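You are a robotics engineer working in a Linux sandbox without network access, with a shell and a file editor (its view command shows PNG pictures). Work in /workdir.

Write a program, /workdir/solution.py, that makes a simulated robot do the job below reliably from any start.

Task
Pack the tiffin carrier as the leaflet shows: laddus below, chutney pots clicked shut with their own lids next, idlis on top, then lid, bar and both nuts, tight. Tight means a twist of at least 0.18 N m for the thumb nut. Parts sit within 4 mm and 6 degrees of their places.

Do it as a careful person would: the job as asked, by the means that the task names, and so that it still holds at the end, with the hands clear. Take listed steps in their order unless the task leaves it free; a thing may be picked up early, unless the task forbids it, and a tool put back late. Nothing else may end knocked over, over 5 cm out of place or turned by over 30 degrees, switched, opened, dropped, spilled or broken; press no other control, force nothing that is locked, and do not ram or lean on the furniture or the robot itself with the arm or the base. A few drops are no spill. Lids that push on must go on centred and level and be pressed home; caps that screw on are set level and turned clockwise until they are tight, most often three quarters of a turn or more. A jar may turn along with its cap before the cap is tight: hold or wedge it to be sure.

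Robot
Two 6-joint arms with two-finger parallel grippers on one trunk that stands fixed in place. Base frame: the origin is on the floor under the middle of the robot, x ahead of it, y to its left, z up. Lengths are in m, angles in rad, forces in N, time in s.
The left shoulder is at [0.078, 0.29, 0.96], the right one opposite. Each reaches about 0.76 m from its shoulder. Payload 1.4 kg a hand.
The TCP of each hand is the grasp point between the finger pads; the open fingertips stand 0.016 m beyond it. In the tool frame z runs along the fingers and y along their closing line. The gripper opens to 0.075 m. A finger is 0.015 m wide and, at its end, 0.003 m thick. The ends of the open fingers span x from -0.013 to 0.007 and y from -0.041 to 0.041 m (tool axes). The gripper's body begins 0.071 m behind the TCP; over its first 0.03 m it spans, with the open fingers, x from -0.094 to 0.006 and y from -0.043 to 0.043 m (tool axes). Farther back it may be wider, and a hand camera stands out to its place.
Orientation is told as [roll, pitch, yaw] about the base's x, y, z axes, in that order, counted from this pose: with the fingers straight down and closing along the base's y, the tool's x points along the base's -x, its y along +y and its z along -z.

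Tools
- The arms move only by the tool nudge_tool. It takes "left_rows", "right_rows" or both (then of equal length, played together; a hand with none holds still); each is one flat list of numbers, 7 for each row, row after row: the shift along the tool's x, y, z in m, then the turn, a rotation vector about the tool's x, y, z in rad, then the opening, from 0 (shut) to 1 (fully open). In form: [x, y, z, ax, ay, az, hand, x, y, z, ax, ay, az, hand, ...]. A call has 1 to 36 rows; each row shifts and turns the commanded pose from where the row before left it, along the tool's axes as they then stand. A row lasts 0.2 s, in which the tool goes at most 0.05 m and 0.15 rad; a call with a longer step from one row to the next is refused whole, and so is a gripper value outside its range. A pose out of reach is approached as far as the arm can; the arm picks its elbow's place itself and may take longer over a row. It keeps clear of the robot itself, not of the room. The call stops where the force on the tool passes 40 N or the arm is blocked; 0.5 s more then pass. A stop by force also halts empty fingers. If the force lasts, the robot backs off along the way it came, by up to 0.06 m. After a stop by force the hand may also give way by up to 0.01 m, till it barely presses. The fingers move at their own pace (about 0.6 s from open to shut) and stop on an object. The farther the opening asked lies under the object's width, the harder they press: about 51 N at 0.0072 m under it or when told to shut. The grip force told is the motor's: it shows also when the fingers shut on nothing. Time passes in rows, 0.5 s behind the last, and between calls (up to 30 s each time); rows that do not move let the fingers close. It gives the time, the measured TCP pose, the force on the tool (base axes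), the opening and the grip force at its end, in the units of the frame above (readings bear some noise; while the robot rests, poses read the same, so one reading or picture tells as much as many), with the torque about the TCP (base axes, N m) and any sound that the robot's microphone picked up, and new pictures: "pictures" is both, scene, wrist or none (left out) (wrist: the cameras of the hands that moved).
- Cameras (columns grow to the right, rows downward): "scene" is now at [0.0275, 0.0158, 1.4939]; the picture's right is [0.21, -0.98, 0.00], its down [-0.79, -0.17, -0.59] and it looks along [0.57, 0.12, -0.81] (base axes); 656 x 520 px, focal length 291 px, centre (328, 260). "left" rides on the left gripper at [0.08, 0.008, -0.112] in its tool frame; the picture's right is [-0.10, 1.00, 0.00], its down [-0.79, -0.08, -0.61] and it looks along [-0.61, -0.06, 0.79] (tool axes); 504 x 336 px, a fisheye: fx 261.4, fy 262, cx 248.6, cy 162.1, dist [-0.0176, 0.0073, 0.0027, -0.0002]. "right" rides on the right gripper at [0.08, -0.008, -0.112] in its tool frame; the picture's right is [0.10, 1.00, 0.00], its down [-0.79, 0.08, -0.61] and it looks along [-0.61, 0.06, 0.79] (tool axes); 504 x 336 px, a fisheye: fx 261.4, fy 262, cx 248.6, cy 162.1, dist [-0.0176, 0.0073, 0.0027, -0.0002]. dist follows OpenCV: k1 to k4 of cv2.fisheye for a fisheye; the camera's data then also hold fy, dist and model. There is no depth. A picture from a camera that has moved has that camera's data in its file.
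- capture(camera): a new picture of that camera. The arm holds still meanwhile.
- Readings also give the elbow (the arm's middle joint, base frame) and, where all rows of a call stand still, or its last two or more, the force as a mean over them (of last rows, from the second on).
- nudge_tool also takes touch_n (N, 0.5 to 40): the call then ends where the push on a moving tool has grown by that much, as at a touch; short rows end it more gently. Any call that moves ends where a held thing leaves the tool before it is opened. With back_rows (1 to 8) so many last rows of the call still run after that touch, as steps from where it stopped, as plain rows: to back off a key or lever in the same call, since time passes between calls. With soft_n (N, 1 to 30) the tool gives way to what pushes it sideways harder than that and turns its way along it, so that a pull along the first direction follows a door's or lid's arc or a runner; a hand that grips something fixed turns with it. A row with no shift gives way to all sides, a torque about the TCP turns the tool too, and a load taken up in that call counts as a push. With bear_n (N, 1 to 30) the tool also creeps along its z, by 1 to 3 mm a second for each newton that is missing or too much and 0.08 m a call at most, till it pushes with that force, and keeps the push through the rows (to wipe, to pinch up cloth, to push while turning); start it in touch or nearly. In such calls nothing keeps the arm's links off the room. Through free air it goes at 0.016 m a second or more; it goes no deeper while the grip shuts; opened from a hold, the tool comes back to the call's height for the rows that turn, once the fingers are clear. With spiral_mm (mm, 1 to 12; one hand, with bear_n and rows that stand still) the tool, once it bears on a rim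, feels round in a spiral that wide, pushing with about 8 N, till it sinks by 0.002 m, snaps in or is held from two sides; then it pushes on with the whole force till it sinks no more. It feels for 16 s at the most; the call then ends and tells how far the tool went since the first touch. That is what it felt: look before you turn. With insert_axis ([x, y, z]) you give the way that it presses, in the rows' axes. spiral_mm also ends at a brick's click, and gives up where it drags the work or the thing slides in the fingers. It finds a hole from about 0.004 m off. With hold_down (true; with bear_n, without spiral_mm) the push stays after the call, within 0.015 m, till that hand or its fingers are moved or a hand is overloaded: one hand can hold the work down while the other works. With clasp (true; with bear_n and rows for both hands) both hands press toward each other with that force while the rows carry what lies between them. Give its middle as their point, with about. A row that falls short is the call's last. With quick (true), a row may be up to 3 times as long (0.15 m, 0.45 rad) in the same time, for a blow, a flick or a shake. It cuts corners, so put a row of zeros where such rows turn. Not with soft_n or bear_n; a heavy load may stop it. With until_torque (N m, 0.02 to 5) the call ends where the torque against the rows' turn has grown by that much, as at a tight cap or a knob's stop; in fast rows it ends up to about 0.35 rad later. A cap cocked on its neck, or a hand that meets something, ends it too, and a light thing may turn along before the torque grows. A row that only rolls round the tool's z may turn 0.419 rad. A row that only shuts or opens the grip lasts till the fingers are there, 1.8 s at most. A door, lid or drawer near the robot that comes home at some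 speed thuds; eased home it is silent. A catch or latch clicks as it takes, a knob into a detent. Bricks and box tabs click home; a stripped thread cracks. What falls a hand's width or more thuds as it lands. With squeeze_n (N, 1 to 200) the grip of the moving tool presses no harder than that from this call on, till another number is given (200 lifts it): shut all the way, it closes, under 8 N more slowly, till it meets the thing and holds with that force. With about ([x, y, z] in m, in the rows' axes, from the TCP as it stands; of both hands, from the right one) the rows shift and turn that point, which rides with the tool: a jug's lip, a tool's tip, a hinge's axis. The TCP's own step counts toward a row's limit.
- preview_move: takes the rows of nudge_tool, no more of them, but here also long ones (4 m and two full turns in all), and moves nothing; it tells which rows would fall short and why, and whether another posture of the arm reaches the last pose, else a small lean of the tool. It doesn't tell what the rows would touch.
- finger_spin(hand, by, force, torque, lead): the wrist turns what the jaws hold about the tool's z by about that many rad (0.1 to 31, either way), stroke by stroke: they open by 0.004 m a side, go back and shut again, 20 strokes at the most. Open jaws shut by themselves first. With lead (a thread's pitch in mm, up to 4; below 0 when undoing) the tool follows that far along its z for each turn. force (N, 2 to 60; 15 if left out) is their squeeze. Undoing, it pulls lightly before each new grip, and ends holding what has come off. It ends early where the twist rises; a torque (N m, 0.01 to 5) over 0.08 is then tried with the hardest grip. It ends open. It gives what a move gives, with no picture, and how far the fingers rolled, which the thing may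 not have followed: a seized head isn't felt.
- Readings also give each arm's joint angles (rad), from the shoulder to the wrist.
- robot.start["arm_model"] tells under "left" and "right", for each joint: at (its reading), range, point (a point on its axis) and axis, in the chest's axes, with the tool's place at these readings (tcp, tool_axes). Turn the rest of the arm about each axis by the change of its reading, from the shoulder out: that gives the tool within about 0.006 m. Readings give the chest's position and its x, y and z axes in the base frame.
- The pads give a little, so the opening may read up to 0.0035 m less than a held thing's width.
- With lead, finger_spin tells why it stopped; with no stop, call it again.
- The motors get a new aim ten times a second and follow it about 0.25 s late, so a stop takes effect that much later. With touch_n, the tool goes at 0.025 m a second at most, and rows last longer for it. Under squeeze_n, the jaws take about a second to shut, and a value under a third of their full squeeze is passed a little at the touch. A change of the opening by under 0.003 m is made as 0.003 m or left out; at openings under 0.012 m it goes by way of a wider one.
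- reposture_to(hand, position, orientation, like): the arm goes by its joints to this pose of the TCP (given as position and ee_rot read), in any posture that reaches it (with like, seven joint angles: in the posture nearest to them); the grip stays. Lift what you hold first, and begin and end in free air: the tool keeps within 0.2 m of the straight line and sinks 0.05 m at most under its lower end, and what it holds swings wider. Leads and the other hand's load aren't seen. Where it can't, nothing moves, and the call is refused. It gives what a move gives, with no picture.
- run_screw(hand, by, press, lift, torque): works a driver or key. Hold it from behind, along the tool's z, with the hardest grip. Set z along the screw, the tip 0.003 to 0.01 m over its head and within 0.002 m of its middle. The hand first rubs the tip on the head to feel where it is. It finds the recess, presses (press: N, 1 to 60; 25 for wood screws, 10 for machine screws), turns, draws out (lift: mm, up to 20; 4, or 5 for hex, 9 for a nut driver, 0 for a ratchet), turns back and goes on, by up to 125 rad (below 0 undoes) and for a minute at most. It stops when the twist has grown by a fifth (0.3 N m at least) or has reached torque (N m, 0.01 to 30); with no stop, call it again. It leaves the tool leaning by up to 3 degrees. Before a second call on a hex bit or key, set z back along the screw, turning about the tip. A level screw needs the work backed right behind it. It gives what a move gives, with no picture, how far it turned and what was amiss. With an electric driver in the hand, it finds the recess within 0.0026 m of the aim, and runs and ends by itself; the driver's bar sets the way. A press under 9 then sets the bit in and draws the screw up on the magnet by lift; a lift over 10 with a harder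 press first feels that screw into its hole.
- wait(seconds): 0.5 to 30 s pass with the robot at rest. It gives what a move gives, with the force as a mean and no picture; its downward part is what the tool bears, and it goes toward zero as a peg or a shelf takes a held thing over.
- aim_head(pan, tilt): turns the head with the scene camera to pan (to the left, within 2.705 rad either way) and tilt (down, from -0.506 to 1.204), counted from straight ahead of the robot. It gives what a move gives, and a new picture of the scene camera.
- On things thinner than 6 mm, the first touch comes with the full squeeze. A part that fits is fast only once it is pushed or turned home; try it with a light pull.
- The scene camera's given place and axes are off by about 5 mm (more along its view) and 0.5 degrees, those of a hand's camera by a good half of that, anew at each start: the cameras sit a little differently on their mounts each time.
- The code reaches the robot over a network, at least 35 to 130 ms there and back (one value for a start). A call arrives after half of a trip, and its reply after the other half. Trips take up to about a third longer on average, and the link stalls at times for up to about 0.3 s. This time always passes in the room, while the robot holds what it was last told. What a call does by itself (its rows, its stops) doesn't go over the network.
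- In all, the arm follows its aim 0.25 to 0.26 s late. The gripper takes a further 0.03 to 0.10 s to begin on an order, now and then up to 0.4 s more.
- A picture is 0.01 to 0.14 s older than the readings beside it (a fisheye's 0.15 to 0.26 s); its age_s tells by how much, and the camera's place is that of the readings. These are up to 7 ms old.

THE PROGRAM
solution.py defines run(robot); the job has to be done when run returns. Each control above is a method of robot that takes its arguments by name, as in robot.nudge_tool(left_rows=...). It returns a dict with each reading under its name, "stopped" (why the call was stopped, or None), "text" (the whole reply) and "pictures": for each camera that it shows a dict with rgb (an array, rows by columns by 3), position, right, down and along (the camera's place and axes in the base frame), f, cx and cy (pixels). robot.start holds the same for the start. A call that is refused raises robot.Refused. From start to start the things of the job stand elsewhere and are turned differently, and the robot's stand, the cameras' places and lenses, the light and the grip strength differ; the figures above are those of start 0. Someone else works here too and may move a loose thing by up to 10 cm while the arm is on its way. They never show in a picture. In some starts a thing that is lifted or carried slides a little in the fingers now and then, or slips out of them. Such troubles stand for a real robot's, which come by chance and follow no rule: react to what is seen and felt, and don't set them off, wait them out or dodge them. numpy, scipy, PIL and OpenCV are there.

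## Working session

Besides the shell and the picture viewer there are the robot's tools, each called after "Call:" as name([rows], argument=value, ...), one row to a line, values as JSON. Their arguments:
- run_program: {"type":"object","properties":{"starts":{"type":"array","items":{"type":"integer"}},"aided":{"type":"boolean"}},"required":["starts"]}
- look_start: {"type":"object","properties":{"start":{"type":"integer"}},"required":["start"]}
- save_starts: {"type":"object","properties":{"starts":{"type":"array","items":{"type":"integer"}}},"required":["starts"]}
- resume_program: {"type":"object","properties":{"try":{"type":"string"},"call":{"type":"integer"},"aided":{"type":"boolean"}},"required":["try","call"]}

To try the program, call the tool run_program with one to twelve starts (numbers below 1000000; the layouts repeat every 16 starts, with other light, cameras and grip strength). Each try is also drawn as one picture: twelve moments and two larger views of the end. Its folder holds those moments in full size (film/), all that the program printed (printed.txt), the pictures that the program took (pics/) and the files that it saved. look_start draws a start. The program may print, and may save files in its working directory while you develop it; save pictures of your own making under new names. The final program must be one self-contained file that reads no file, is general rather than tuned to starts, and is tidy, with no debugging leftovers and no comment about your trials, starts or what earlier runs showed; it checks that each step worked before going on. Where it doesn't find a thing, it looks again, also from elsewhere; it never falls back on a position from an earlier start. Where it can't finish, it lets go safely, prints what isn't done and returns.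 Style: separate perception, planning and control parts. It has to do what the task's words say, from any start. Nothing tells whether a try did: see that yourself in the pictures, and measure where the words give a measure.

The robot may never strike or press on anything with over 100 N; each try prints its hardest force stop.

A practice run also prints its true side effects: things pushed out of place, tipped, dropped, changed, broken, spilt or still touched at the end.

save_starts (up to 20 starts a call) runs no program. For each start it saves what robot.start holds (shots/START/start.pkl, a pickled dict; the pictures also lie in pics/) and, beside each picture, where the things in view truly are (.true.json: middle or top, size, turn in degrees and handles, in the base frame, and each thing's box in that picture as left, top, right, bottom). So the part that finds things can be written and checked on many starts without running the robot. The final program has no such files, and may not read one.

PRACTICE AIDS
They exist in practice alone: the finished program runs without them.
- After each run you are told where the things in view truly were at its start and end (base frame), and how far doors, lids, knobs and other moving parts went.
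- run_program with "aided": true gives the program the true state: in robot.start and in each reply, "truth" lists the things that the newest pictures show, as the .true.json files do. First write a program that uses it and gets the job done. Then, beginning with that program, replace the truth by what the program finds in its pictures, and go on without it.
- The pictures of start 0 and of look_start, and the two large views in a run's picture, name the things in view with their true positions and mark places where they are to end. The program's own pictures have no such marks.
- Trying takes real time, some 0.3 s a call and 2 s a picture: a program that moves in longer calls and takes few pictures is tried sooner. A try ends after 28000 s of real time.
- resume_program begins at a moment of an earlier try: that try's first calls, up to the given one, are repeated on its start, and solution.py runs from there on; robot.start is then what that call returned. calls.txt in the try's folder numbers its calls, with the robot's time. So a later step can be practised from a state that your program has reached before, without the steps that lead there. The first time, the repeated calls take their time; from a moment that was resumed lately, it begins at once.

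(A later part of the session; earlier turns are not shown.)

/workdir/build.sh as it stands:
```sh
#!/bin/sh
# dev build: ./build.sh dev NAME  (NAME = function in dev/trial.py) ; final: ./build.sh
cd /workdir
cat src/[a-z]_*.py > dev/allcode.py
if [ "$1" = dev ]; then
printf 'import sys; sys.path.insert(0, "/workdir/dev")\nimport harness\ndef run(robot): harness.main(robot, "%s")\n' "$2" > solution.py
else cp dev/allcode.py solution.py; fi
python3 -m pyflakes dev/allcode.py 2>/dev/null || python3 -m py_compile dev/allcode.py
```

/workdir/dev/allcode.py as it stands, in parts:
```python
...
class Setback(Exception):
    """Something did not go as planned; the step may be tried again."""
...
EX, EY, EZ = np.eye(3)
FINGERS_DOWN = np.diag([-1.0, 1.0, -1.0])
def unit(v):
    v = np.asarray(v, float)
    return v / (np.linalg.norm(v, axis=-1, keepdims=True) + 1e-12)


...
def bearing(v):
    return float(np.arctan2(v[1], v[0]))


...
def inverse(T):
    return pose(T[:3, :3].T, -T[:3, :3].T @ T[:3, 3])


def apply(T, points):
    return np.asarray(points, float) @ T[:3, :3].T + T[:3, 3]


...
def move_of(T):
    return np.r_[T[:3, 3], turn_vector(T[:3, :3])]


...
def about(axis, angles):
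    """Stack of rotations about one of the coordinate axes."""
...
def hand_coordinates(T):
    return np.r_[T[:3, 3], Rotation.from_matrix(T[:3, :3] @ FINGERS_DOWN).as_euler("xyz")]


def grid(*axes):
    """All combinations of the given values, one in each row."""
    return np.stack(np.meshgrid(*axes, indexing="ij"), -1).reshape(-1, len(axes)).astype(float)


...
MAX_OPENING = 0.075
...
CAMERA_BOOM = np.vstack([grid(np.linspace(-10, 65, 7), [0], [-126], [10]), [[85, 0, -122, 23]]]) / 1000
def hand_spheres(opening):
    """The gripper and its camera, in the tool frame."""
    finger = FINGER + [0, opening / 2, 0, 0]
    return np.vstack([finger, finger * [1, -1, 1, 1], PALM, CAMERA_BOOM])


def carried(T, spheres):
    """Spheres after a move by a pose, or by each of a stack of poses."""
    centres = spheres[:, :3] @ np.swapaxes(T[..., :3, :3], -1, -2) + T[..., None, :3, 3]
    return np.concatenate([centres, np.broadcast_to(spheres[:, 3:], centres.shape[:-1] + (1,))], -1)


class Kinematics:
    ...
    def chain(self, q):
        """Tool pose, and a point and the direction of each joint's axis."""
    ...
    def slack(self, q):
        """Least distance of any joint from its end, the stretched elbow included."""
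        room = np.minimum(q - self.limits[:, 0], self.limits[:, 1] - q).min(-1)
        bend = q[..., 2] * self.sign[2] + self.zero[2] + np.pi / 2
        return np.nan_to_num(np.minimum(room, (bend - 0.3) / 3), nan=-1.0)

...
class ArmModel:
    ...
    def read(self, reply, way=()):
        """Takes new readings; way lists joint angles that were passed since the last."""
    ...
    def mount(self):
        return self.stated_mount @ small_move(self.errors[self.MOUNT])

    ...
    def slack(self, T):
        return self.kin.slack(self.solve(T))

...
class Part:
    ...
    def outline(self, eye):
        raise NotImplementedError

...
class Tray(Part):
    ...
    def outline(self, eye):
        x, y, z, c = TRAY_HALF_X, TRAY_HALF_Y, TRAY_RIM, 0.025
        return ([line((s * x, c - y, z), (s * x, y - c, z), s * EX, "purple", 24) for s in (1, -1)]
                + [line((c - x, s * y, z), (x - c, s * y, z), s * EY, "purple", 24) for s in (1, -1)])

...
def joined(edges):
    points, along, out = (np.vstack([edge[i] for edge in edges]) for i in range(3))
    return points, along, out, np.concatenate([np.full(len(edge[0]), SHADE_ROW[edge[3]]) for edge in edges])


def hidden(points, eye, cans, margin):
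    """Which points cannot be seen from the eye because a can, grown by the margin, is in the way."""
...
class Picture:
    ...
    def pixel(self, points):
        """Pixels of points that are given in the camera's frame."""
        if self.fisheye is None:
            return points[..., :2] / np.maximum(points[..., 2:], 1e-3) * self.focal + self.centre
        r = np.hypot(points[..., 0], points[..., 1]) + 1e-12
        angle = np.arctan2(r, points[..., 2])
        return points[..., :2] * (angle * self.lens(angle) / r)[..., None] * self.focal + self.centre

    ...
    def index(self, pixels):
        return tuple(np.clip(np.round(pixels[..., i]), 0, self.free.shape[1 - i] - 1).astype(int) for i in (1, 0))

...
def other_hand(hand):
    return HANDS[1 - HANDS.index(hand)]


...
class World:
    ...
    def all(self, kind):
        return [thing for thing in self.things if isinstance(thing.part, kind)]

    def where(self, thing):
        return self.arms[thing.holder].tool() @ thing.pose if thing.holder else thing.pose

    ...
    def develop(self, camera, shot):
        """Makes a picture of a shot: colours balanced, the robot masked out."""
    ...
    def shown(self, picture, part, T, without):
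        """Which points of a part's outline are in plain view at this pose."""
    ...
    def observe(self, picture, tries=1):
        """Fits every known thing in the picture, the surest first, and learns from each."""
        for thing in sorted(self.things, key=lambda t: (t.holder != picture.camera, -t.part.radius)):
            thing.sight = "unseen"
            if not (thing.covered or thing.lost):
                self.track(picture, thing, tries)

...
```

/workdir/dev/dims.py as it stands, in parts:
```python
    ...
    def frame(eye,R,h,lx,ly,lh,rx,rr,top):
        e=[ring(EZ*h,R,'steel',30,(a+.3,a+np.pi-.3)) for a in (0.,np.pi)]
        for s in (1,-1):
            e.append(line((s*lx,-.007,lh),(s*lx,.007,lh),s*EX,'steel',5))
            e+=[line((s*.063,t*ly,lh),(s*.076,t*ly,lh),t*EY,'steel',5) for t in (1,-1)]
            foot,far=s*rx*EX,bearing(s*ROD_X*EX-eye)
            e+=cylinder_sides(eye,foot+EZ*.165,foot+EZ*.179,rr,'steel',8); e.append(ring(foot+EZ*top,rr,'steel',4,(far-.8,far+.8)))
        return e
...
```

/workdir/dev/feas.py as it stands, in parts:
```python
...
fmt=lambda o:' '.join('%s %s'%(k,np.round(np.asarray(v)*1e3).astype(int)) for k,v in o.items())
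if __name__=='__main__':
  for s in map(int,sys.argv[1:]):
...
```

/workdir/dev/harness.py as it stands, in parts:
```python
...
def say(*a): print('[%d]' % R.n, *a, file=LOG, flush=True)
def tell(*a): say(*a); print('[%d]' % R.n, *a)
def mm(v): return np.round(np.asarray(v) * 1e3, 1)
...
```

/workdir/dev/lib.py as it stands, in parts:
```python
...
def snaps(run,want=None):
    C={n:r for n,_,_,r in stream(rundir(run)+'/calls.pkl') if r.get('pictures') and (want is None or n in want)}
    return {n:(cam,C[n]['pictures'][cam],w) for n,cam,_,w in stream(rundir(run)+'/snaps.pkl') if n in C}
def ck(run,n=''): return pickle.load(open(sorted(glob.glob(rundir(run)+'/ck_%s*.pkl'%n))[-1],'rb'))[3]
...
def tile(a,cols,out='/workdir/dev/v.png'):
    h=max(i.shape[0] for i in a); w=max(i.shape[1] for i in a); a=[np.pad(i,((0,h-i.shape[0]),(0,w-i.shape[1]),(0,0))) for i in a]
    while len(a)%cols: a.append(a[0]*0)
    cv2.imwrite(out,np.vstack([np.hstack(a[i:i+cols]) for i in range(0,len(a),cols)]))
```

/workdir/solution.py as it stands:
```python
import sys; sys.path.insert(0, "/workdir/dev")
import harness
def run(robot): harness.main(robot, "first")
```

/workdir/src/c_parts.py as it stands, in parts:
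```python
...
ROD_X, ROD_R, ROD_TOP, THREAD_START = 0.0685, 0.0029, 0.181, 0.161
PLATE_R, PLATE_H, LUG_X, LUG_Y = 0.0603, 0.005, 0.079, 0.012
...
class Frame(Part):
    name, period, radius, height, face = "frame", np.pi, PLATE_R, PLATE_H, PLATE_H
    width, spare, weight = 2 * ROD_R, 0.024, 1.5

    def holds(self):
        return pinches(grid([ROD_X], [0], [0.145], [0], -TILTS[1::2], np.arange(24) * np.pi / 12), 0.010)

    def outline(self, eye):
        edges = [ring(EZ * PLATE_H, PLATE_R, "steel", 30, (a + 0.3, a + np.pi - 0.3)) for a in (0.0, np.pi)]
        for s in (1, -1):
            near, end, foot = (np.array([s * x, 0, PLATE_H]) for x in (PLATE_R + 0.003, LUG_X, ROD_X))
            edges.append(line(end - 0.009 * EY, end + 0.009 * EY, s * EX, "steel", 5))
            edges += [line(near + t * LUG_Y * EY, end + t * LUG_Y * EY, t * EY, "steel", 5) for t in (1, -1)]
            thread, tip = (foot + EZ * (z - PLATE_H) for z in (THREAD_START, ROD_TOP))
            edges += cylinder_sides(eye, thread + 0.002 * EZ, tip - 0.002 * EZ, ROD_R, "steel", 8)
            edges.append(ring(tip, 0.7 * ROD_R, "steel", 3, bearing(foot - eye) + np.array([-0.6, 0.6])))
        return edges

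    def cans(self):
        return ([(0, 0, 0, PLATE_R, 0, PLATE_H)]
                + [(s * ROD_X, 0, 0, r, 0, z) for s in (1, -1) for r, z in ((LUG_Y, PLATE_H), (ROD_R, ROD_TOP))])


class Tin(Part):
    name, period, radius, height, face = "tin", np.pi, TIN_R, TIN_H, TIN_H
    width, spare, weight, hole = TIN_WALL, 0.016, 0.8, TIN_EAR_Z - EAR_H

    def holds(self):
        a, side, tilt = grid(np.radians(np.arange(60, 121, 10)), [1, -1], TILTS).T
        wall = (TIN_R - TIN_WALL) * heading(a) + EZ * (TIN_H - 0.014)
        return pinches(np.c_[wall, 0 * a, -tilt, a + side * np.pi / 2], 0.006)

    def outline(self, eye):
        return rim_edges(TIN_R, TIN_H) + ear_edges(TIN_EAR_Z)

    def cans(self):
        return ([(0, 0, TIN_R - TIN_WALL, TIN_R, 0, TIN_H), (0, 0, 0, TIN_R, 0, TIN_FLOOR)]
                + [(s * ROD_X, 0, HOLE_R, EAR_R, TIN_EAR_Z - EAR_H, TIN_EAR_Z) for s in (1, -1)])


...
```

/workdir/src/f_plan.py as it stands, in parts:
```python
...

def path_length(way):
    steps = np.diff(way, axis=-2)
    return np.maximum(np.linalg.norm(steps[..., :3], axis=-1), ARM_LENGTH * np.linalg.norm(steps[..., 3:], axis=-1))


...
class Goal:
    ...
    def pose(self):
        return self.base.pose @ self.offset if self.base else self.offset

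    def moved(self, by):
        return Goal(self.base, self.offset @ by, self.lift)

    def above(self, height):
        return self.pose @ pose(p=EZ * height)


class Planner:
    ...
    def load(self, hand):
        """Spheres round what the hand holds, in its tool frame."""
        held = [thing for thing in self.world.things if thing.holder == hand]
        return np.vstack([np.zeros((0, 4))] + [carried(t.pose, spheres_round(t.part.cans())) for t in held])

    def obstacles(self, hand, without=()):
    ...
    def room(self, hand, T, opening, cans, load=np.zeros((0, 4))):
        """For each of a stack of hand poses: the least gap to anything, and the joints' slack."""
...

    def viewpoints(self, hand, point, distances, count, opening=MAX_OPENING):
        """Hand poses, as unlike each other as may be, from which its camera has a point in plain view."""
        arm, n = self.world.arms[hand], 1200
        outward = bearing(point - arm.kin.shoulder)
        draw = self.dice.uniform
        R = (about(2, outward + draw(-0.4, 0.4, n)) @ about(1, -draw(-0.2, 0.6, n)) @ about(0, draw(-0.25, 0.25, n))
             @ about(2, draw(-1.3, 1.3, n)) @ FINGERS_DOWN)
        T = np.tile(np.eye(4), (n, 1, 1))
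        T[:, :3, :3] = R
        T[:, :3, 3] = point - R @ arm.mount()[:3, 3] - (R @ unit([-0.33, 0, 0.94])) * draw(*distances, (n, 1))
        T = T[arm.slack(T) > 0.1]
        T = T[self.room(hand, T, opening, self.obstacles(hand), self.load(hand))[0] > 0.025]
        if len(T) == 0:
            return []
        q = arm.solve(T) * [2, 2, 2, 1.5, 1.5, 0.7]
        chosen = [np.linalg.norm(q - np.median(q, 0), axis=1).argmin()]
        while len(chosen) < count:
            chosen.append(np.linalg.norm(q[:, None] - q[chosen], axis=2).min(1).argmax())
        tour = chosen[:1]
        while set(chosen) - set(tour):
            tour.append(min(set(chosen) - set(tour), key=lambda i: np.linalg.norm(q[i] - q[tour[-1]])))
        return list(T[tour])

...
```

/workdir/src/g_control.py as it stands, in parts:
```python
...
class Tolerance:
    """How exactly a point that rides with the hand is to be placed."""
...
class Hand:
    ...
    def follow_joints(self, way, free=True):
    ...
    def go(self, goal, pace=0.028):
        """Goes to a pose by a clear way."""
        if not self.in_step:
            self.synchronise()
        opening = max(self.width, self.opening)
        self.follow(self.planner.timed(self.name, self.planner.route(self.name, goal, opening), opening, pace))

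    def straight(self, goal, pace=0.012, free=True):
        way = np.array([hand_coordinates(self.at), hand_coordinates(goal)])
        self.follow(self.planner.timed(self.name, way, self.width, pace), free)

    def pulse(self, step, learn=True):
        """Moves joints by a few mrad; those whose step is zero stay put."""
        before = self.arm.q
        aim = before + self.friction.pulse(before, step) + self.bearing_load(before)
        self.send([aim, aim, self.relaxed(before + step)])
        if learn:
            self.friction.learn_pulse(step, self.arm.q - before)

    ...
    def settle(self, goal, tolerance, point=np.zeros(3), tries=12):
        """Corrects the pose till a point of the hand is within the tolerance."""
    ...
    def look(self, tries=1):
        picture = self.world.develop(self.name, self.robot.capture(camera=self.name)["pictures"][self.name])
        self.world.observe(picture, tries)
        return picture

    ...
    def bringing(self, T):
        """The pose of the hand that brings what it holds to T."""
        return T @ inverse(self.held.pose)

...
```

View /workdir/dev/v.png

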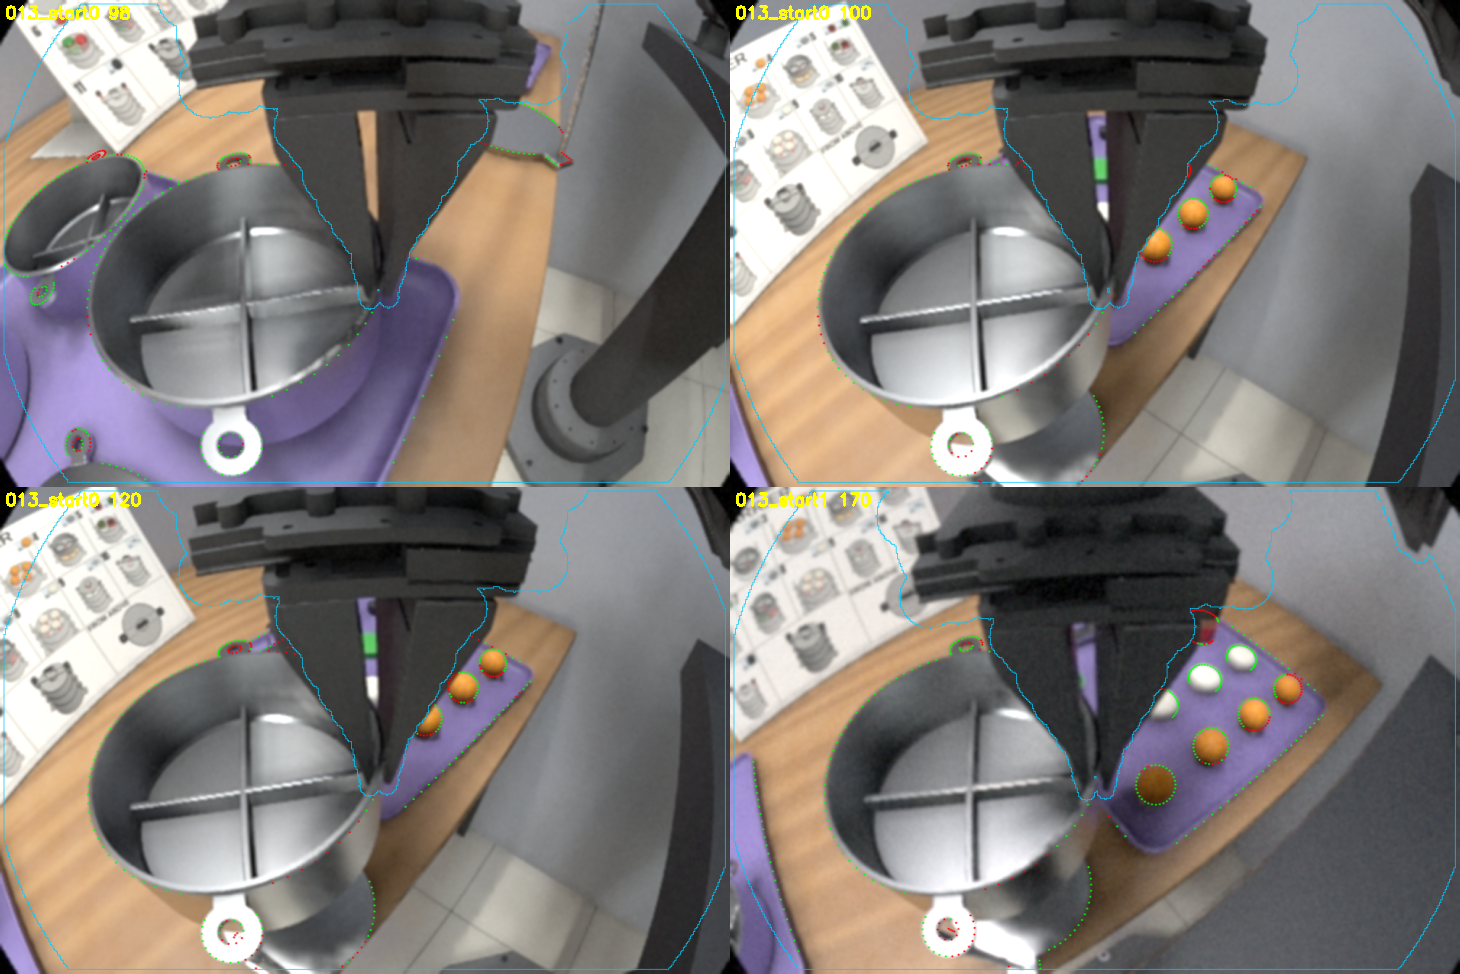

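```bash
cd /workdir; python3 - <<'E'
p='src/f_plan.py'; s=open(p).read()
old=s[s.index('    def viewpoints('):s.index('        if len(T) == 0:')]
s=s.replace(old,'''    def poses_facing(self, hand, point, distances, opening, n=1200):
        """Hand poses with room round them, drawn at random, from which its camera looks toward a point."""
        arm, draw = self.world.arms[hand], self.dice.uniform
        outward = bearing(point - arm.kin.shoulder)
        R = (about(2, outward + draw(-0.4, 0.4, n)) @ about(1, -draw(-0.2, 0.6, n)) @ about(0, draw(-0.25, 0.25, n))
             @ about(2, draw(-1.3, 1.3, n)) @ FINGERS_DOWN)
        T = np.tile(np.eye(4), (n, 1, 1))
        T[:, :3, :3] = R
        T[:, :3, 3] = point - R @ arm.mount()[:3, 3] - (R @ unit([-0.33, 0, 0.94])) * draw(*distances, (n, 1))
        T = T[arm.slack(T) > 0.1]
        return T[self.room(hand, T, opening, self.obstacles(hand), self.load(hand))[0] > 0.025]

    def lookout(self, hand, points, opening=MAX_OPENING):
        """The pose from which the hand's camera sees most of these points, and from nearest."""
        arm, other = self.world.arms[hand], self.world.arms[other_hand(hand)]
        T = self.poses_facing(hand, points.mean(0), (0.15, 0.30), opening, 2400)
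        if len(T) == 0:
            raise Setback(f"the {hand} hand finds no place to look from")
        cans, scores = self.world.cans(), []
        for tool in T[:150]:
            camera = tool @ arm.mount()
            seen = apply(inverse(camera), points)
            spheres = np.vstack([carried(tool, hand_spheres(opening)[:-len(CAMERA_BOOM)]), other.spheres()])
            clear = ((np.abs(unit(seen)[:, :2]) < (0.7, 0.5)).all(1) & ~screened(points, camera[:3, 3], spheres)
                     & ~hidden(points, camera[:3, 3], cans, 0.0))
            scores.append((clear / np.linalg.norm(seen, axis=1) ** 0.5).sum())
        return T[np.argmax(scores)]

    def viewpoints(self, hand, point, distances, count, opening=MAX_OPENING):
        """Hand poses, as unlike each other as may be, from which its camera has a point in plain view."""
        arm, T = self.world.arms[hand], self.poses_facing(hand, point, distances, opening)
''')
s=s.replace('''def path_length(''','''def screened(points, eye, spheres):
    """Which points lie behind a sphere, seen from the eye."""
    rays, centres = unit(points - eye), spheres[:, :3] - eye
    along = np.clip(rays @ centres.T, 0, np.linalg.norm(points - eye, axis=1)[:, None])
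    return ((centres ** 2).sum(1) - 2 * along * (rays @ centres.T) + along ** 2 < (spheres[:, 3] + 0.004) ** 2).any(1)


def path_length(''')
open(p,'w').write(s)
p='src/c_parts.py'; s=open(p).read()
s=s.replace('2 * ROD_R, 0.024, 1.5','2 * ROD_R, 0.024, 4.6').replace('TIN_WALL, 0.016, 0.8,','0.004, 0.014, 0.8,')
open(p,'w').write(s)
p='src/g_control.py'; s=open(p).read()
s=s.replace('''    def pulse(self, step, learn''','''    def dip(self, depth, point):
        """Lowers a point of the hand by the shoulder alone, so that the other joints stay where they are."""
        T, P, A = self.arm.kin.chain(self.arm.q)
        step = -depth / np.cross(A[1], apply(T, point) - P[1])[2]
        self.follow_joints(self.arm.q + np.linspace(0, step, int(abs(depth) / 0.002) + 2)[:, None] * np.eye(6)[1], False)

    def pulse(self, step, learn''')
open(p,'w').write(s)
open('dev/trial.py','a').write('''
def capture(job, tag):
    w = job.world; h, o = job.hands['left'], job.hands['right']; tin, goal = job.cur; pt = apply(tin.pose, EZ * tin.part.hole)
    top = ROD_TOP - tin.part.hole - PLATE_H
    ears = lambda: mm(apply(inverse(job.frame.pose) @ w.where(tin), [[s * ROD_X, 0, tin.part.hole] for s in (1, -1)]) - apply(goal.offset, [[s * ROD_X, 0, ROD_TOP - PLATE_H] for s in (1, -1)])).ravel()
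    h.straight(h.bringing(goal.above(top + .008)))
    o.opening = MAX_OPENING
    o.go(job.planner.lookout('right', apply(job.frame.pose, grid([-ROD_X, ROD_X], [0], ROD_TOP + np.array([.002, .007])))))
    o.look(); h.look(); say('ears', ears())
    tol = Tolerance(.0004, .0015, .04, .006)
    for off in ((0, 0), (.001, 0), (0, .001), (-.002, 0), (0, -.002), (.003, 0)):
        g = goal.moved(pose(p=[*off, 0]))
        h.straight(h.bringing(g.above(top + .004))); 
        h.settle(h.bringing(g.above(top + .003)), tol, pt, 10); o.look(); h.settle(h.bringing(g.above(top + .003)), tol, pt, 6); a = ears(); F = job.frame.pose
        h.dip(.012, pt); o.look(2); tell(off, 'before', a, 'after', ears(), 'frame', mm(move_of(inverse(F) @ job.frame.pose)))
        h.dip(-.012, pt)
''')
E
./build.sh dev capture
```

```text
(no output)
```

Call:
resume_program(try="013_start0", call=120, aided=true)

```text
start 0: the program ran to its end; ended at 303 s after 1 calls; force stops 0; side effects: ti tin is still touched; picture: runs/014_start0/film.png
truly, at the start (base frame, m): tiffin frame middle [0.545, 0.167, 0.831], turned -90.0 degrees; divided tin middle [0.475, 0.415, 0.768], turned -49.0 degrees; pot tin middle [0.625, 0.561, 0.768], turned -39.0 degrees; divided tin middle [0.627, 0.417, 0.768], turned -47.0 degrees; tiffin lid middle [0.473, 0.559, 0.753], turned -41.0 degrees; laddu middle [0.437, -0.033, 0.763], turned -95.0 degrees; idli middle [0.51, -0.04, 0.755], turned -95.0 degrees; laddu middle [0.431, -0.105, 0.763], turned -95.0 degrees; idli middle [0.503, -0.111, 0.755], turned -95.0 degrees; laddu middle [0.424, -0.176, 0.763], turned -95.0 degrees; idli middle [0.497, -0.183, 0.755], turned -95.0 degrees; laddu middle [0.418, -0.248, 0.763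], turned -95.0 degrees; idli middle [0.49, -0.255, 0.755], turned -95.0 degrees; chutney pot middle [0.583, -0.046, 0.757], turned -95.0 degrees; chutney pot middle [0.563, -0.261, 0.757], turned -95.0 degrees; carrying bar middle [0.65, -0.11, 0.772], turned -95.0 degrees
truly, at the end (base frame, m): tiffin frame middle [0.403, 0.112, 0.831], turned -38.0 degrees; divided tin middle [0.405, 0.109, 0.911], turned -38.0 degrees; pot tin middle [0.625, 0.561, 0.768], turned -39.0 degrees; divided tin middle [0.627, 0.417, 0.768], turned -47.0 degrees; tiffin lid middle [0.473, 0.559, 0.753], turned -41.0 degrees; laddu middle [0.437, -0.033, 0.763], turned -95.0 degrees; idli middle [0.51, -0.04, 0.755], turned -95.0 degrees; laddu middle [0.431, -0.105, 0.763], turned -95.0 degrees; idli middle [0.503, -0.111, 0.755], turned -95.0 degrees; laddu middle [0.424, -0.176, 0.763], turned -95.0 degrees; idli middle [0.497, -0.183, 0.755], turned -95.0 degrees; laddu middle [0.418, -0.248, 0.763], turned -95.0 degrees; idli middle [0.49, -0.255, 0.755], turned -95.0 degrees; chutney pot middle [0.583, -0.046, 0.757], turned -95.0 degrees; chutney pot middle [0.563, -0.261, 0.757], turned -95.0 degrees; carrying bar middle [0.65, -0.11, 0.772], turned -95.0 degrees
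restored /workdir/runs/013_start0/ck_0120.pkl aligned
~~~~~~~~^^^^^^^^^^
  File "/workdir/dev/trial.py", line 31, in capture
    o.go(job.planner.lookout('right', apply(job.frame.pose, grid([-ROD_X, ROD_X], [0], ROD_TOP + np.array([.002, .007])))))
         ~~~~~~~~~~~~~~~~~~~^^^^^^^^^^^^^^^^^^^^^^^^^^^^^^^^^^^^^^^^^^^^^^^^^^^^^^^^^^^^^^^^^^^^^^^^^^^^^^^^^^^^^^^^^^^^^^
  File "/workdir/dev/allcode.py", line 1447, in lookout
    raise Setback(f"the {hand} hand finds no place to look from")
allcode.Setback: the right hand finds no place to look from

calls 121 clock 302.9 real 4 cpu 1
```

```bash
cd /workdir; cat > dev/q.py <<'E'
exec(open('/workdir/dev/lib.py').read())
j=ck('013_start0'); w=j.world; P=j.planner
pts=apply(j.frame.pose, grid([-ROD_X, ROD_X], [0], ROD_TOP + np.array([.002, .007])))
print(pts, len(P.poses_facing('right',pts.mean(0),(.15,.3),.075,2400)))
import types
room=P.room
def r2(hand,T,*a):
    g=room(hand,T,*a); print(len(T),np.percentile(g[0],[0,50,90,100])*1e3); return g
P.room=r2
P.poses_facing('right',pts.mean(0),(.15,.3),.075,2400)
print(w.arms['left'].spheres()[-16:])
E
python3 dev/q.py
```

```text
[[0.46 0.07 0.92]
 [0.46 0.07 0.93]
 [0.35 0.15 0.92]
 [0.35 0.15 0.93]] 0
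286 [-80.93 -47.76 -35.71 -27.75]
[[0.29 0.14 1.04 0.02]
 [0.07 0.28 0.96 0.06]
 [0.09 0.27 1.   0.06]
 [0.1  0.26 1.04 0.06]
 [0.12 0.24 1.08 0.06]
 [0.14 0.23 1.11 0.06]
 [0.16 0.22 1.15 0.06]
 [0.17 0.21 1.19 0.06]
 [0.21 0.18 1.19 0.04]
 [0.24 0.16 1.18 0.04]
 [0.28 0.13 1.18 0.04]
 [0.31 0.11 1.18 0.04]
 [0.34 0.08 1.18 0.04]
 [0.38 0.06 1.17 0.04]
 [0.38 0.06 1.1  0.04]
 [0.42 0.03 1.1  0.03]]
```

```bash
cd /workdir; python3 - <<'E'
p='src/f_plan.py'; s=open(p).read()
old=s[s.index('    def poses_facing('):s.index('        if len(T) == 0:\n            raise Setback(f"the {hand} hand finds no place')]
s=s.replace(old,'''    def poses_facing(self, hand, point, distances, opening, n=1200, askew=0.0):
        """Hand poses with room round them, drawn at random, from which its camera looks toward a point."""
        arm, draw = self.world.arms[hand], self.dice.uniform
        outward = bearing(point - arm.kin.shoulder)
        R = (about(2, outward + draw(-1, 1, n) * (0.4 + askew)) @ about(1, -draw(-0.2, 0.6 + askew, n))
             @ about(0, draw(-0.25, 0.25, n)) @ about(2, draw(-1.3, 1.3, n)) @ FINGERS_DOWN)
        rays = unit([-0.33, 0, 0.94] + askew * draw(-1, 1, (n, 3)) * [0.6, 1.0, 0.0]) * draw(*distances, (n, 1))
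        T = np.tile(np.eye(4), (n, 1, 1))
        T[:, :3, :3] = R
        T[:, :3, 3] = point - (R @ (arm.mount()[:3, 3] + rays)[..., None])[..., 0]
        T = T[arm.slack(T) > 0.1]
        return T[self.room(hand, T, opening, self.obstacles(hand), self.load(hand))[0] > 0.025]

    def lookout(self, hand, points, opening=MAX_OPENING):
        """The pose from which the hand's camera sees most of these points, and from nearest."""
        arm, other = self.world.arms[hand], self.world.arms[other_hand(hand)]
        T = self.poses_facing(hand, points.mean(0), (0.16, 0.36), opening, 4000, 0.6)
''')
s=s.replace("for tool in T[:150]:","for tool in T[:400]:")
open(p,'w').write(s)
E
./build.sh dev capture; cat > dev/q.py <<'E'
exec(open('/workdir/dev/lib.py').read())
for r in ('0','1','6','11'):
    j=ck('013_start'+r); w=j.world; P=j.planner; t=time.time()
    pts=apply(j.frame.pose, grid([-ROD_X, ROD_X], [0], ROD_TOP + np.array([.002, .007])))
    print(len(P.poses_facing('right',pts.mean(0),(.16,.36),.075,4000,.6)))
    T=P.lookout('right',pts); C=T@w.arms['right'].mount(); print(hand_coordinates(T),C[:3,3],apply(inverse(C),pts[::2]).ravel(),screened(pts,C[:3,3],w.arms['left'].spheres()),time.time()-t)
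E
python3 dev/q.py
```

```text
200
[ 0.35 -0.01  0.87  1.17 -0.34 -0.17] [ 0.25 -0.11  0.88] [ 0.05  0.03  0.27  0.12 -0.09  0.24] [False False False False] 0.5447161197662354
87
[ 0.29 -0.12  1.05 -0.15 -1.11  0.97] [ 0.2  -0.23  1.03] [ 0.1  -0.15  0.26  0.23 -0.12  0.23] [False False False False] 0.49094080924987793
204
[ 0.46 -0.18  0.96  0.41 -0.12 -0.15] [ 0.37 -0.22  1.05] [ 0.04 -0.06  0.17  0.15 -0.15  0.14] [False False  True  True] 0.5893330574035645
770
[ 0.3   0.    0.95 -0.7  -1.06  1.97] [ 0.28 -0.13  0.92] [ 0.03 -0.04  0.24 -0.09 -0.08  0.18] [False False False False] 0.6982951164245605
```

```bash
cd /workdir; python3 - <<'E'
p='src/f_plan.py'; s=open(p).read()
s=s.replace('''        T = T[arm.slack(T) > 0.1]
        return T[self.room''','''        T = T[(arm.slack(T) > 0.1) & ((R @ unit(rays)[..., None])[:, 2, 0] < -0.35)]
        return T[self.room''')
open(p,'w').write(s)
E
./build.sh dev capture; python3 dev/q.py
```

```text
73
[ 0.24 -0.04  1.01 -0.33 -0.66  1.88] [ 0.25 -0.17  1.04] [-0.19 -0.14  0.24 -0.11 -0.09  0.33] [False False False False] 0.3025643825531006
36
[ 0.22 -0.11  0.97  0.6  -0.18  0.18] [ 0.14 -0.2   1.05] [ 0.06  0.01  0.32  0.14 -0.09  0.28] [False False False False] 0.3350028991699219
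111
[ 0.46 -0.18  0.96  0.41 -0.12 -0.15] [ 0.37 -0.22  1.05] [ 0.04 -0.06  0.17  0.15 -0.15  0.14] [False False  True  True] 0.39350461959838867
556
[ 0.33 -0.02  1.04 -0.41 -0.03  2.07] [ 0.34 -0.11  1.14] [ 0.    0.03  0.31 -0.05 -0.08  0.25] [False False False False] 0.6161284446716309
```

Call:
resume_program(try="013_start0", call=120, aided=true)

```text
start 0: the program ran to its end; ended at 408 s after 78 calls; force stops 0; side effects: ti tin is still touched; picture: runs/015_start0/film.png
truly, at the start (base frame, m): tiffin frame middle [0.545, 0.167, 0.831], turned -90.0 degrees; divided tin middle [0.475, 0.415, 0.768], turned -49.0 degrees; pot tin middle [0.625, 0.561, 0.768], turned -39.0 degrees; divided tin middle [0.627, 0.417, 0.768], turned -47.0 degrees; tiffin lid middle [0.473, 0.559, 0.753], turned -41.0 degrees; laddu middle [0.437, -0.033, 0.763], turned -95.0 degrees; idli middle [0.51, -0.04, 0.755], turned -95.0 degrees; laddu middle [0.431, -0.105, 0.763], turned -95.0 degrees; idli middle [0.503, -0.111, 0.755], turned -95.0 degrees; laddu middle [0.424, -0.176, 0.763], turned -95.0 degrees; idli middle [0.497, -0.183, 0.755], turned -95.0 degrees; laddu middle [0.418, -0.248, 0.763], turned -95.0 degrees; idli middle [0.49, -0.255, 0.755], turned -95.0 degrees; chutney pot middle [0.583, -0.046, 0.757], turned -95.0 degrees; chutney pot middle [0.563, -0.261, 0.757], turned -95.0 degrees; carrying bar middle [0.65, -0.11, 0.772], turned -95.0 degrees
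truly, at the end (base frame, m): tiffin frame middle [0.403, 0.112, 0.831], turned -37.0 degrees; divided tin middle [0.402, 0.112, 0.904], turned -36.0 degrees; pot tin middle [0.625, 0.561, 0.768], turned -39.0 degrees; divided tin middle [0.627, 0.417, 0.768], turned -47.0 degrees; tiffin lid middle [0.473, 0.559, 0.753], turned -41.0 degrees; laddu middle [0.437, -0.033, 0.763], turned -95.0 degrees; idli middle [0.51, -0.04, 0.755], turned -95.0 degrees; laddu middle [0.431, -0.105, 0.763], turned -95.0 degrees; idli middle [0.503, -0.111, 0.755], turned -95.0 degrees; laddu middle [0.424, -0.176, 0.763], turned -95.0 degrees; idli middle [0.497, -0.183, 0.755], turned -95.0 degrees; laddu middle [0.418, -0.248, 0.763], turned -95.0 degrees; idli middle [0.49, -0.255, 0.755], turned -95.0 degrees; chutney pot middle [0.583, -0.046, 0.757], turned -95.0 degrees; chutney pot middle [0.563, -0.261, 0.757], turned -95.0 degrees; carrying bar middle [0.65, -0.11, 0.772], turned -95.0 degrees
restored /workdir/runs/013_start0/ck_0120.pkl aligned
[137] (0, 0) before [-0.4  0.7  2.7 -0.4  0.8  3. ] after [ 0.5  0.2 -5.9  0.5  1.6 -9.1] frame [-0.2  0.1  0.   0.   0.   7.5]
[154] (0.001, 0) before [0.7 0.3 3.  0.7 0.  2.7] after [ 0.5 -0.1 -0.1  0.5  0.4 -1.6] frame [0.  0.1 0.  0.  0.  1. ]
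[159] (0, 0.001) before [0.1 0.6 2.1 0.1 0.7 1.5] after [ 0.4  0.1 -1.3  0.4  0.6 -3.7] frame [ 0.   0.4  0.   0.   0.  -0.2]
[167] (-0.002, 0) before [-1.9  0.1  1.7 -1.9  0.2  1.9] after [ -0.9  -1.2  -7.3  -0.8  -0.9 -11.3] frame [ 0.  -0.1  0.   0.   0.   1.5]
[176] (0, -0.002) before [-0.2 -2.1  2.5 -0.2 -2.2  2.8] after [-0.6 -2.1 -6.3 -0.6 -2.2 -8.8] frame [-0.   0.1  0.   0.   0.   0.7]
[197] (0.003, 0) before [2.4 0.6 3.1 2.4 0.8 3.8] after [  0.3  -1.1  -8.    0.3  -0.4 -10.2] frame [ 0.  -0.   0.   0.   0.   0.5]
calls 198 clock 408.3 real 131 cpu 2
```

```bash
cd /workdir; cut -c1-170 runs/015_start0/log.txt | grep -v 'pulse '; cat > dev/oz.py <<'E'
# usage: oz.py cols half(mm at the point) size run:call,call:what   zoom on rod tips (raw left, overlay dots)
exec(open('/workdir/dev/lib.py').read())
def zoom_at(w,p,P,half,size,things=None,dots=True):
    C=inverse(w.camera(p)); c=p.pixel(apply(C,P)); h=half*p.focal[0]/np.linalg.norm(apply(C,P)); s=size/(2*h)
    im=(255*(np.clip(p.rgb[...,::-1],0,255)/255.)**.7).astype(np.uint8)
    im=cv2.warpAffine(im,np.array([[s,0,size/2-s*c[0]],[0,s,size/2-s*c[1]]]),(size,size),flags=cv2.INTER_CUBIC)
    for t in (things or w.things) if dots else []:
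        if t.covered: continue
        T=w.where(t); sh=w.shown(p,t.part,T,[t]); T=C@T; X=joined(t.part.outline(inverse(T)[:3,3]))[0][sh]
        for a in p.pixel(apply(T,X)): cv2.circle(im,tuple(np.round(((a-c)*s+size/2)*16).astype(int)),20,(0,255,255) if isinstance(t.part,Frame) else (0,255,0),-1,cv2.LINE_AA,shift=4)
    return cv2.rotate(im,cv2.ROTATE_180) if p.camera!='scene' else im
if __name__=='__main__':
  ims=[]
  for spec in sys.argv[4:]:
    run,*ns=spec.split(':'); ns=list(map(int,ns)); S=snaps(run,ns)
    for n in ns:
        cam,shot,w=S[n]; p=w.develop(cam,shot); w.observe(p,2)
        for s in (1,-1):
            im=zoom_at(w,p,apply(w.all(Frame)[0].pose,[s*ROD_X,0,ROD_TOP-.004]),float(sys.argv[2])/1e3,int(sys.argv[3])); cv2.putText(im,'%d'%n,(5,18),0,.55,(0,255,255),2); ims.append(im)
  tile(ims,int(sys.argv[1]))
E
python3 dev/oz.py 6 22 250 015_start0:$(grep 'look r' runs/015_start0/log.txt | sed 's/^\[\([0-9]*\)\].*/\1/' | tail -12| paste -sd:)
```

```text
[121]   move l 4 [360.  72. 931.] err [ 1.3 -1.2 -0.5] 0.2deg dq [-1.  7. -9.  1. -2.  2.] bend 1.12 F [3.1, -1.3, -0.5] w 3.5
[122]   move r 27 [240.  46. 960.] err [-1.6  0.7  0.1] 0.4deg dq [ 2. -3.  2. -2. -5.  4.] bend 1.69 F [0.8, -2.9, -2.4] w 74.9
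[123] look r cam 0.7mm 0.19deg fra:77(3.2,0.4) div!21(0.0,0.0)
[124] look l cam 0.1mm 0.08deg tra:91 lad:60 lad:78 lad:69 div:70(0.1,0.0)
[124] ears [-4.1  1.   7.2 -4.1  1.7  7.1]
[125]   move l 3 [358.  75. 927.] err [ 0.  -0.7 -0.6] 0.2deg dq [ 0.  1.  1. -3. -2.  3.] bend 1.16 F [-0.2, 0.6, -2.1] w 3.5
[128]   settle True 3 pulses [ 0.1  0.6 -0.3  2.3 -0.6 -2.4] -> [-0.  -0.1 -0.9  4.7 -1.6 -2.2]
[129] look r cam 0.5mm 0.17deg fra:75 div!21(0.0,0.0)
[135]   settle False 6 pulses [-0.4 -0.5 -0.9  4.6 -1.4 13.6] -> [ 0.2  0.8  0.1  8.6 -3.4  0.5]
[136]   move l 8 [357.  74. 917.] err [ 0.3 -0.6  1.6] 0.4deg dq [ 1. -5.  1. -3.  0. -1.] bend 1.16 F [3.0, -1.3, 0.3] w 3.5
[137] look r cam 0.4mm 0.13deg fra:82
[137] (0, 0) before [-0.4  0.7  2.7 -0.4  0.8  3. ] after [ 0.5  0.2 -5.9  0.5  1.6 -9.1] frame [-0.2  0.1  0.   0.   0.   7.5]
[138]   move l 8 [359.  75. 926.] err [ 0.5  0.8 -2.2] 0.3deg dq [-3.  6.  0. -1. -1. -1.] bend 1.16 F [1.7, -0.8, -1.7] w 3.5
[139]   move l 3 [359.  73. 928.] err [ 1.4 -1.8  0.2] 0.5deg dq [-0.  2. -4. -5. -4.  2.] bend 1.16 F [-0.3, 0.4, -2.9] w 3.5
[149]   settle False 10 pulses [-1.3  1.8 -1.1  7.5  2.9 -1.5] -> [ -0.1  -0.2   0.3   4.4 -10.3   5. ]
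[150] look r cam 0.2mm 0.10deg fra:72 div!17(0.0,0.0)
[152]   settle True 2 pulses [ -0.2  -0.4   0.3   4.4 -10.2   6.9] -> [-0.1  0.3  0.2  6.6 -7.6 -2.1]
[153]   move l 8 [358.  74. 923.] err [ 0.9 -0.8  7.9] 1.4deg dq [  0. -22.  -0.  -1.  -1.  -4.] bend 1.16 F [-2.1, 1.2, 2.1] w 3.5
[154] look r cam 0.1mm 0.07deg fra:81 div!24(0.0,0.0)
[154] (0.001, 0) before [0.7 0.3 3.  0.7 0.  2.7] after [ 0.5 -0.1 -0.1  0.5  0.4 -1.6] frame [0.  0.1 0.  0.  0.  1. ]
[155]   move l 8 [358.  74. 933.] err [-0.1 -0.2 -2.3] 0.4deg dq [ 0.  7. -1.  0. -1. -0.] bend 1.15 F [-1.0, 1.1, -3.6] w 3.5
[156]   move l 3 [357.  73. 926.] err [-0.3 -0.1 -2.1] 0.3deg dq [ 0.  5.  2. -1. -1.  0.] bend 1.15 F [-2.4, 1.5, -2.8] w 3.5
[156]   settle True 0 pulses [ 0.2  0.1  1.2 -1.5 -4.3  0.1] -> [ 0.2  0.1  1.2 -1.5 -4.3  0.1]
[157] look r cam 0.3mm 0.10deg fra:84 div!22(0.0,0.0)
[157]   settle True 0 pulses [-0.1 -0.3  1.2 -1.5 -4.3  0.3] -> [-0.1 -0.3  1.2 -1.5 -4.3  0.3]
[158]   move l 8 [357.  73. 921.] err [ 0.7 -0.7  7.4] 1.2deg dq [  0. -20.  -2.   2.  -0.  -3.] bend 1.15 F [-6.7, 3.1, -1.1] w 3.5
[159] look r cam 0.2mm 0.06deg fra:84 div!23(0.0,0.0)
[159] (0, 0.001) before [0.1 0.6 2.1 0.1 0.7 1.5] after [ 0.4  0.1 -1.3  0.4  0.6 -3.7] frame [ 0.   0.4  0.   0.   0.  -0.2]
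[160]   move l 8 [358.  72. 932.] err [ 0.5 -0.1 -0.6] 0.1deg dq [-1.  2. -0. -2. -1. -0.] bend 1.15 F [1.5, -0.7, -1.2] w 3.5
[161]   move l 3 [358.  73. 925.] err [-1.3  1.1 -2.4] 0.3deg dq [-0. -1. 11. -5. -1. -2.] bend 1.15 F [4.0, -3.4, -0.8] w 3.5
[164]   settle True 3 pulses [ 1.2 -1.   1.6 -2.  -4.4  1.2] -> [ 0.3  0.2  1.2 -1.5  3.2  0.6]
[165] look r cam 0.2mm 0.04deg fra:84 div!24(0.0,0.0)
[165]   settle True 0 pulses [ 0.2  0.   1.2 -1.5  3.2  1.3] -> [ 0.2  0.   1.2 -1.5  3.2  1.3]
[166]   move l 8 [359.  74. 914.] err [0.9 0.7 0.7] 0.2deg dq [-1. -1. -1.  0.  3. -2.] bend 1.15 F [-1.4, 1.2, -2.4] w 3.5
[167] look r cam 0.7mm 0.08deg fra:88 div!28(0.0,0.0)
[167] (-0.002, 0) before [-1.9  0.1  1.7 -1.9  0.2  1.9] after [ -0.9  -1.2  -7.3  -0.8  -0.9 -11.3] frame [ 0.  -0.1  0.   0.   0.   1.5]
[168]   move l 8 [360.  72. 926.] err [-0.  -0.2 -0.3] 0.1deg dq [ 0.  0.  1. -1.  0. -0.] bend 1.15 F [0.5, 0.3, -2.2] w 3.5
[169]   move l 3 [360.  74. 926.] err [ 0.8 -1.2 -1.1] 0.3deg dq [ 0.  3. -1. -5. -3. -2.] bend 1.15 F [2.4, -0.3, -1.0] w 3.5
[173]   settle True 4 pulses [-0.9  1.3  0.2  4.   0.6  2.4] -> [-0.2  0.1  0.4  5.  -0.1 -2.2]
[174] look r cam 0.1mm 0.03deg fra:76 div!22(0.0,0.0)
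[174]   settle True 0 pulses [-0.2  0.   0.3  5.  -0.  -0.5] -> [-0.2  0.   0.3  5.  -0.  -0.5]
[175]   move l 8 [359.  74. 917.] err [ 1.4 -1.1  1.9] 0.7deg dq [-0. -6. -0. -6. -1.  0.] bend 1.16 F [0.4, -0.3, -0.6] w 3.5
[176] look r cam 0.2mm 0.03deg fra:81 div!30(0.0,0.0)
[176] (0, -0.002) before [-0.2 -2.1  2.5 -0.2 -2.2  2.8] after [-0.6 -2.1 -6.3 -0.6 -2.2 -8.8] frame [-0.   0.1  0.   0.   0.   0.7]
[177]   move l 8 [360.  73. 928.] err [-0.  -0.6 -0.5] 0.1deg dq [ 1.  2. -1. -1.  0. -0.] bend 1.16 F [1.8, -2.0, -0.8] w 3.5
[178]   move l 3 [356.  74. 927.] err [ 0.4 -0.2 -0.8] 0.3deg dq [ -1.  -4.   8. -10.  -1.   0.] bend 1.18 F [3.8, -4.4, -0.8] w 3.5
[188]   settle False 10 pulses [-0.6  0.3 -0.3  4.4  4.9 -1. ] -> [-1.1  0.1 -0.1  9.9  1.9 -0.4]
[189] look r cam 0.1mm 0.03deg fra:76 div!23(0.0,0.0)
[195]   settle False 6 pulses [-1.2 -0.  -0.1  9.8  2.   1.1] -> [-0.1  0.9 -0.5  6.4  2.5  1. ]
[196]   move l 8 [358.  74. 914.] err [ 3.3 -0.7 -1. ] 0.7deg dq [ -1.   2.  -1. -12.   6.  -4.] bend 1.17 F [1.9, -1.0, -1.3] w 3.5
[197] look r cam 0.4mm 0.05deg fra:87 div!25(0.0,0.0)
[197] (0.003, 0) before [2.4 0.6 3.1 2.4 0.8 3.8] after [  0.3  -1.1  -8.    0.3  -0.4 -10.2] frame [ 0.  -0.   0.   0.   0.   0.5]
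[198]   move l 8 [359.  73. 924.] err [ 0.6  0.5 -2.3] 0.3deg dq [-2.  6.  0. -2.  1.  0.] bend 1.17 F [1.7, -1.0, -1.6] w 3.5
```

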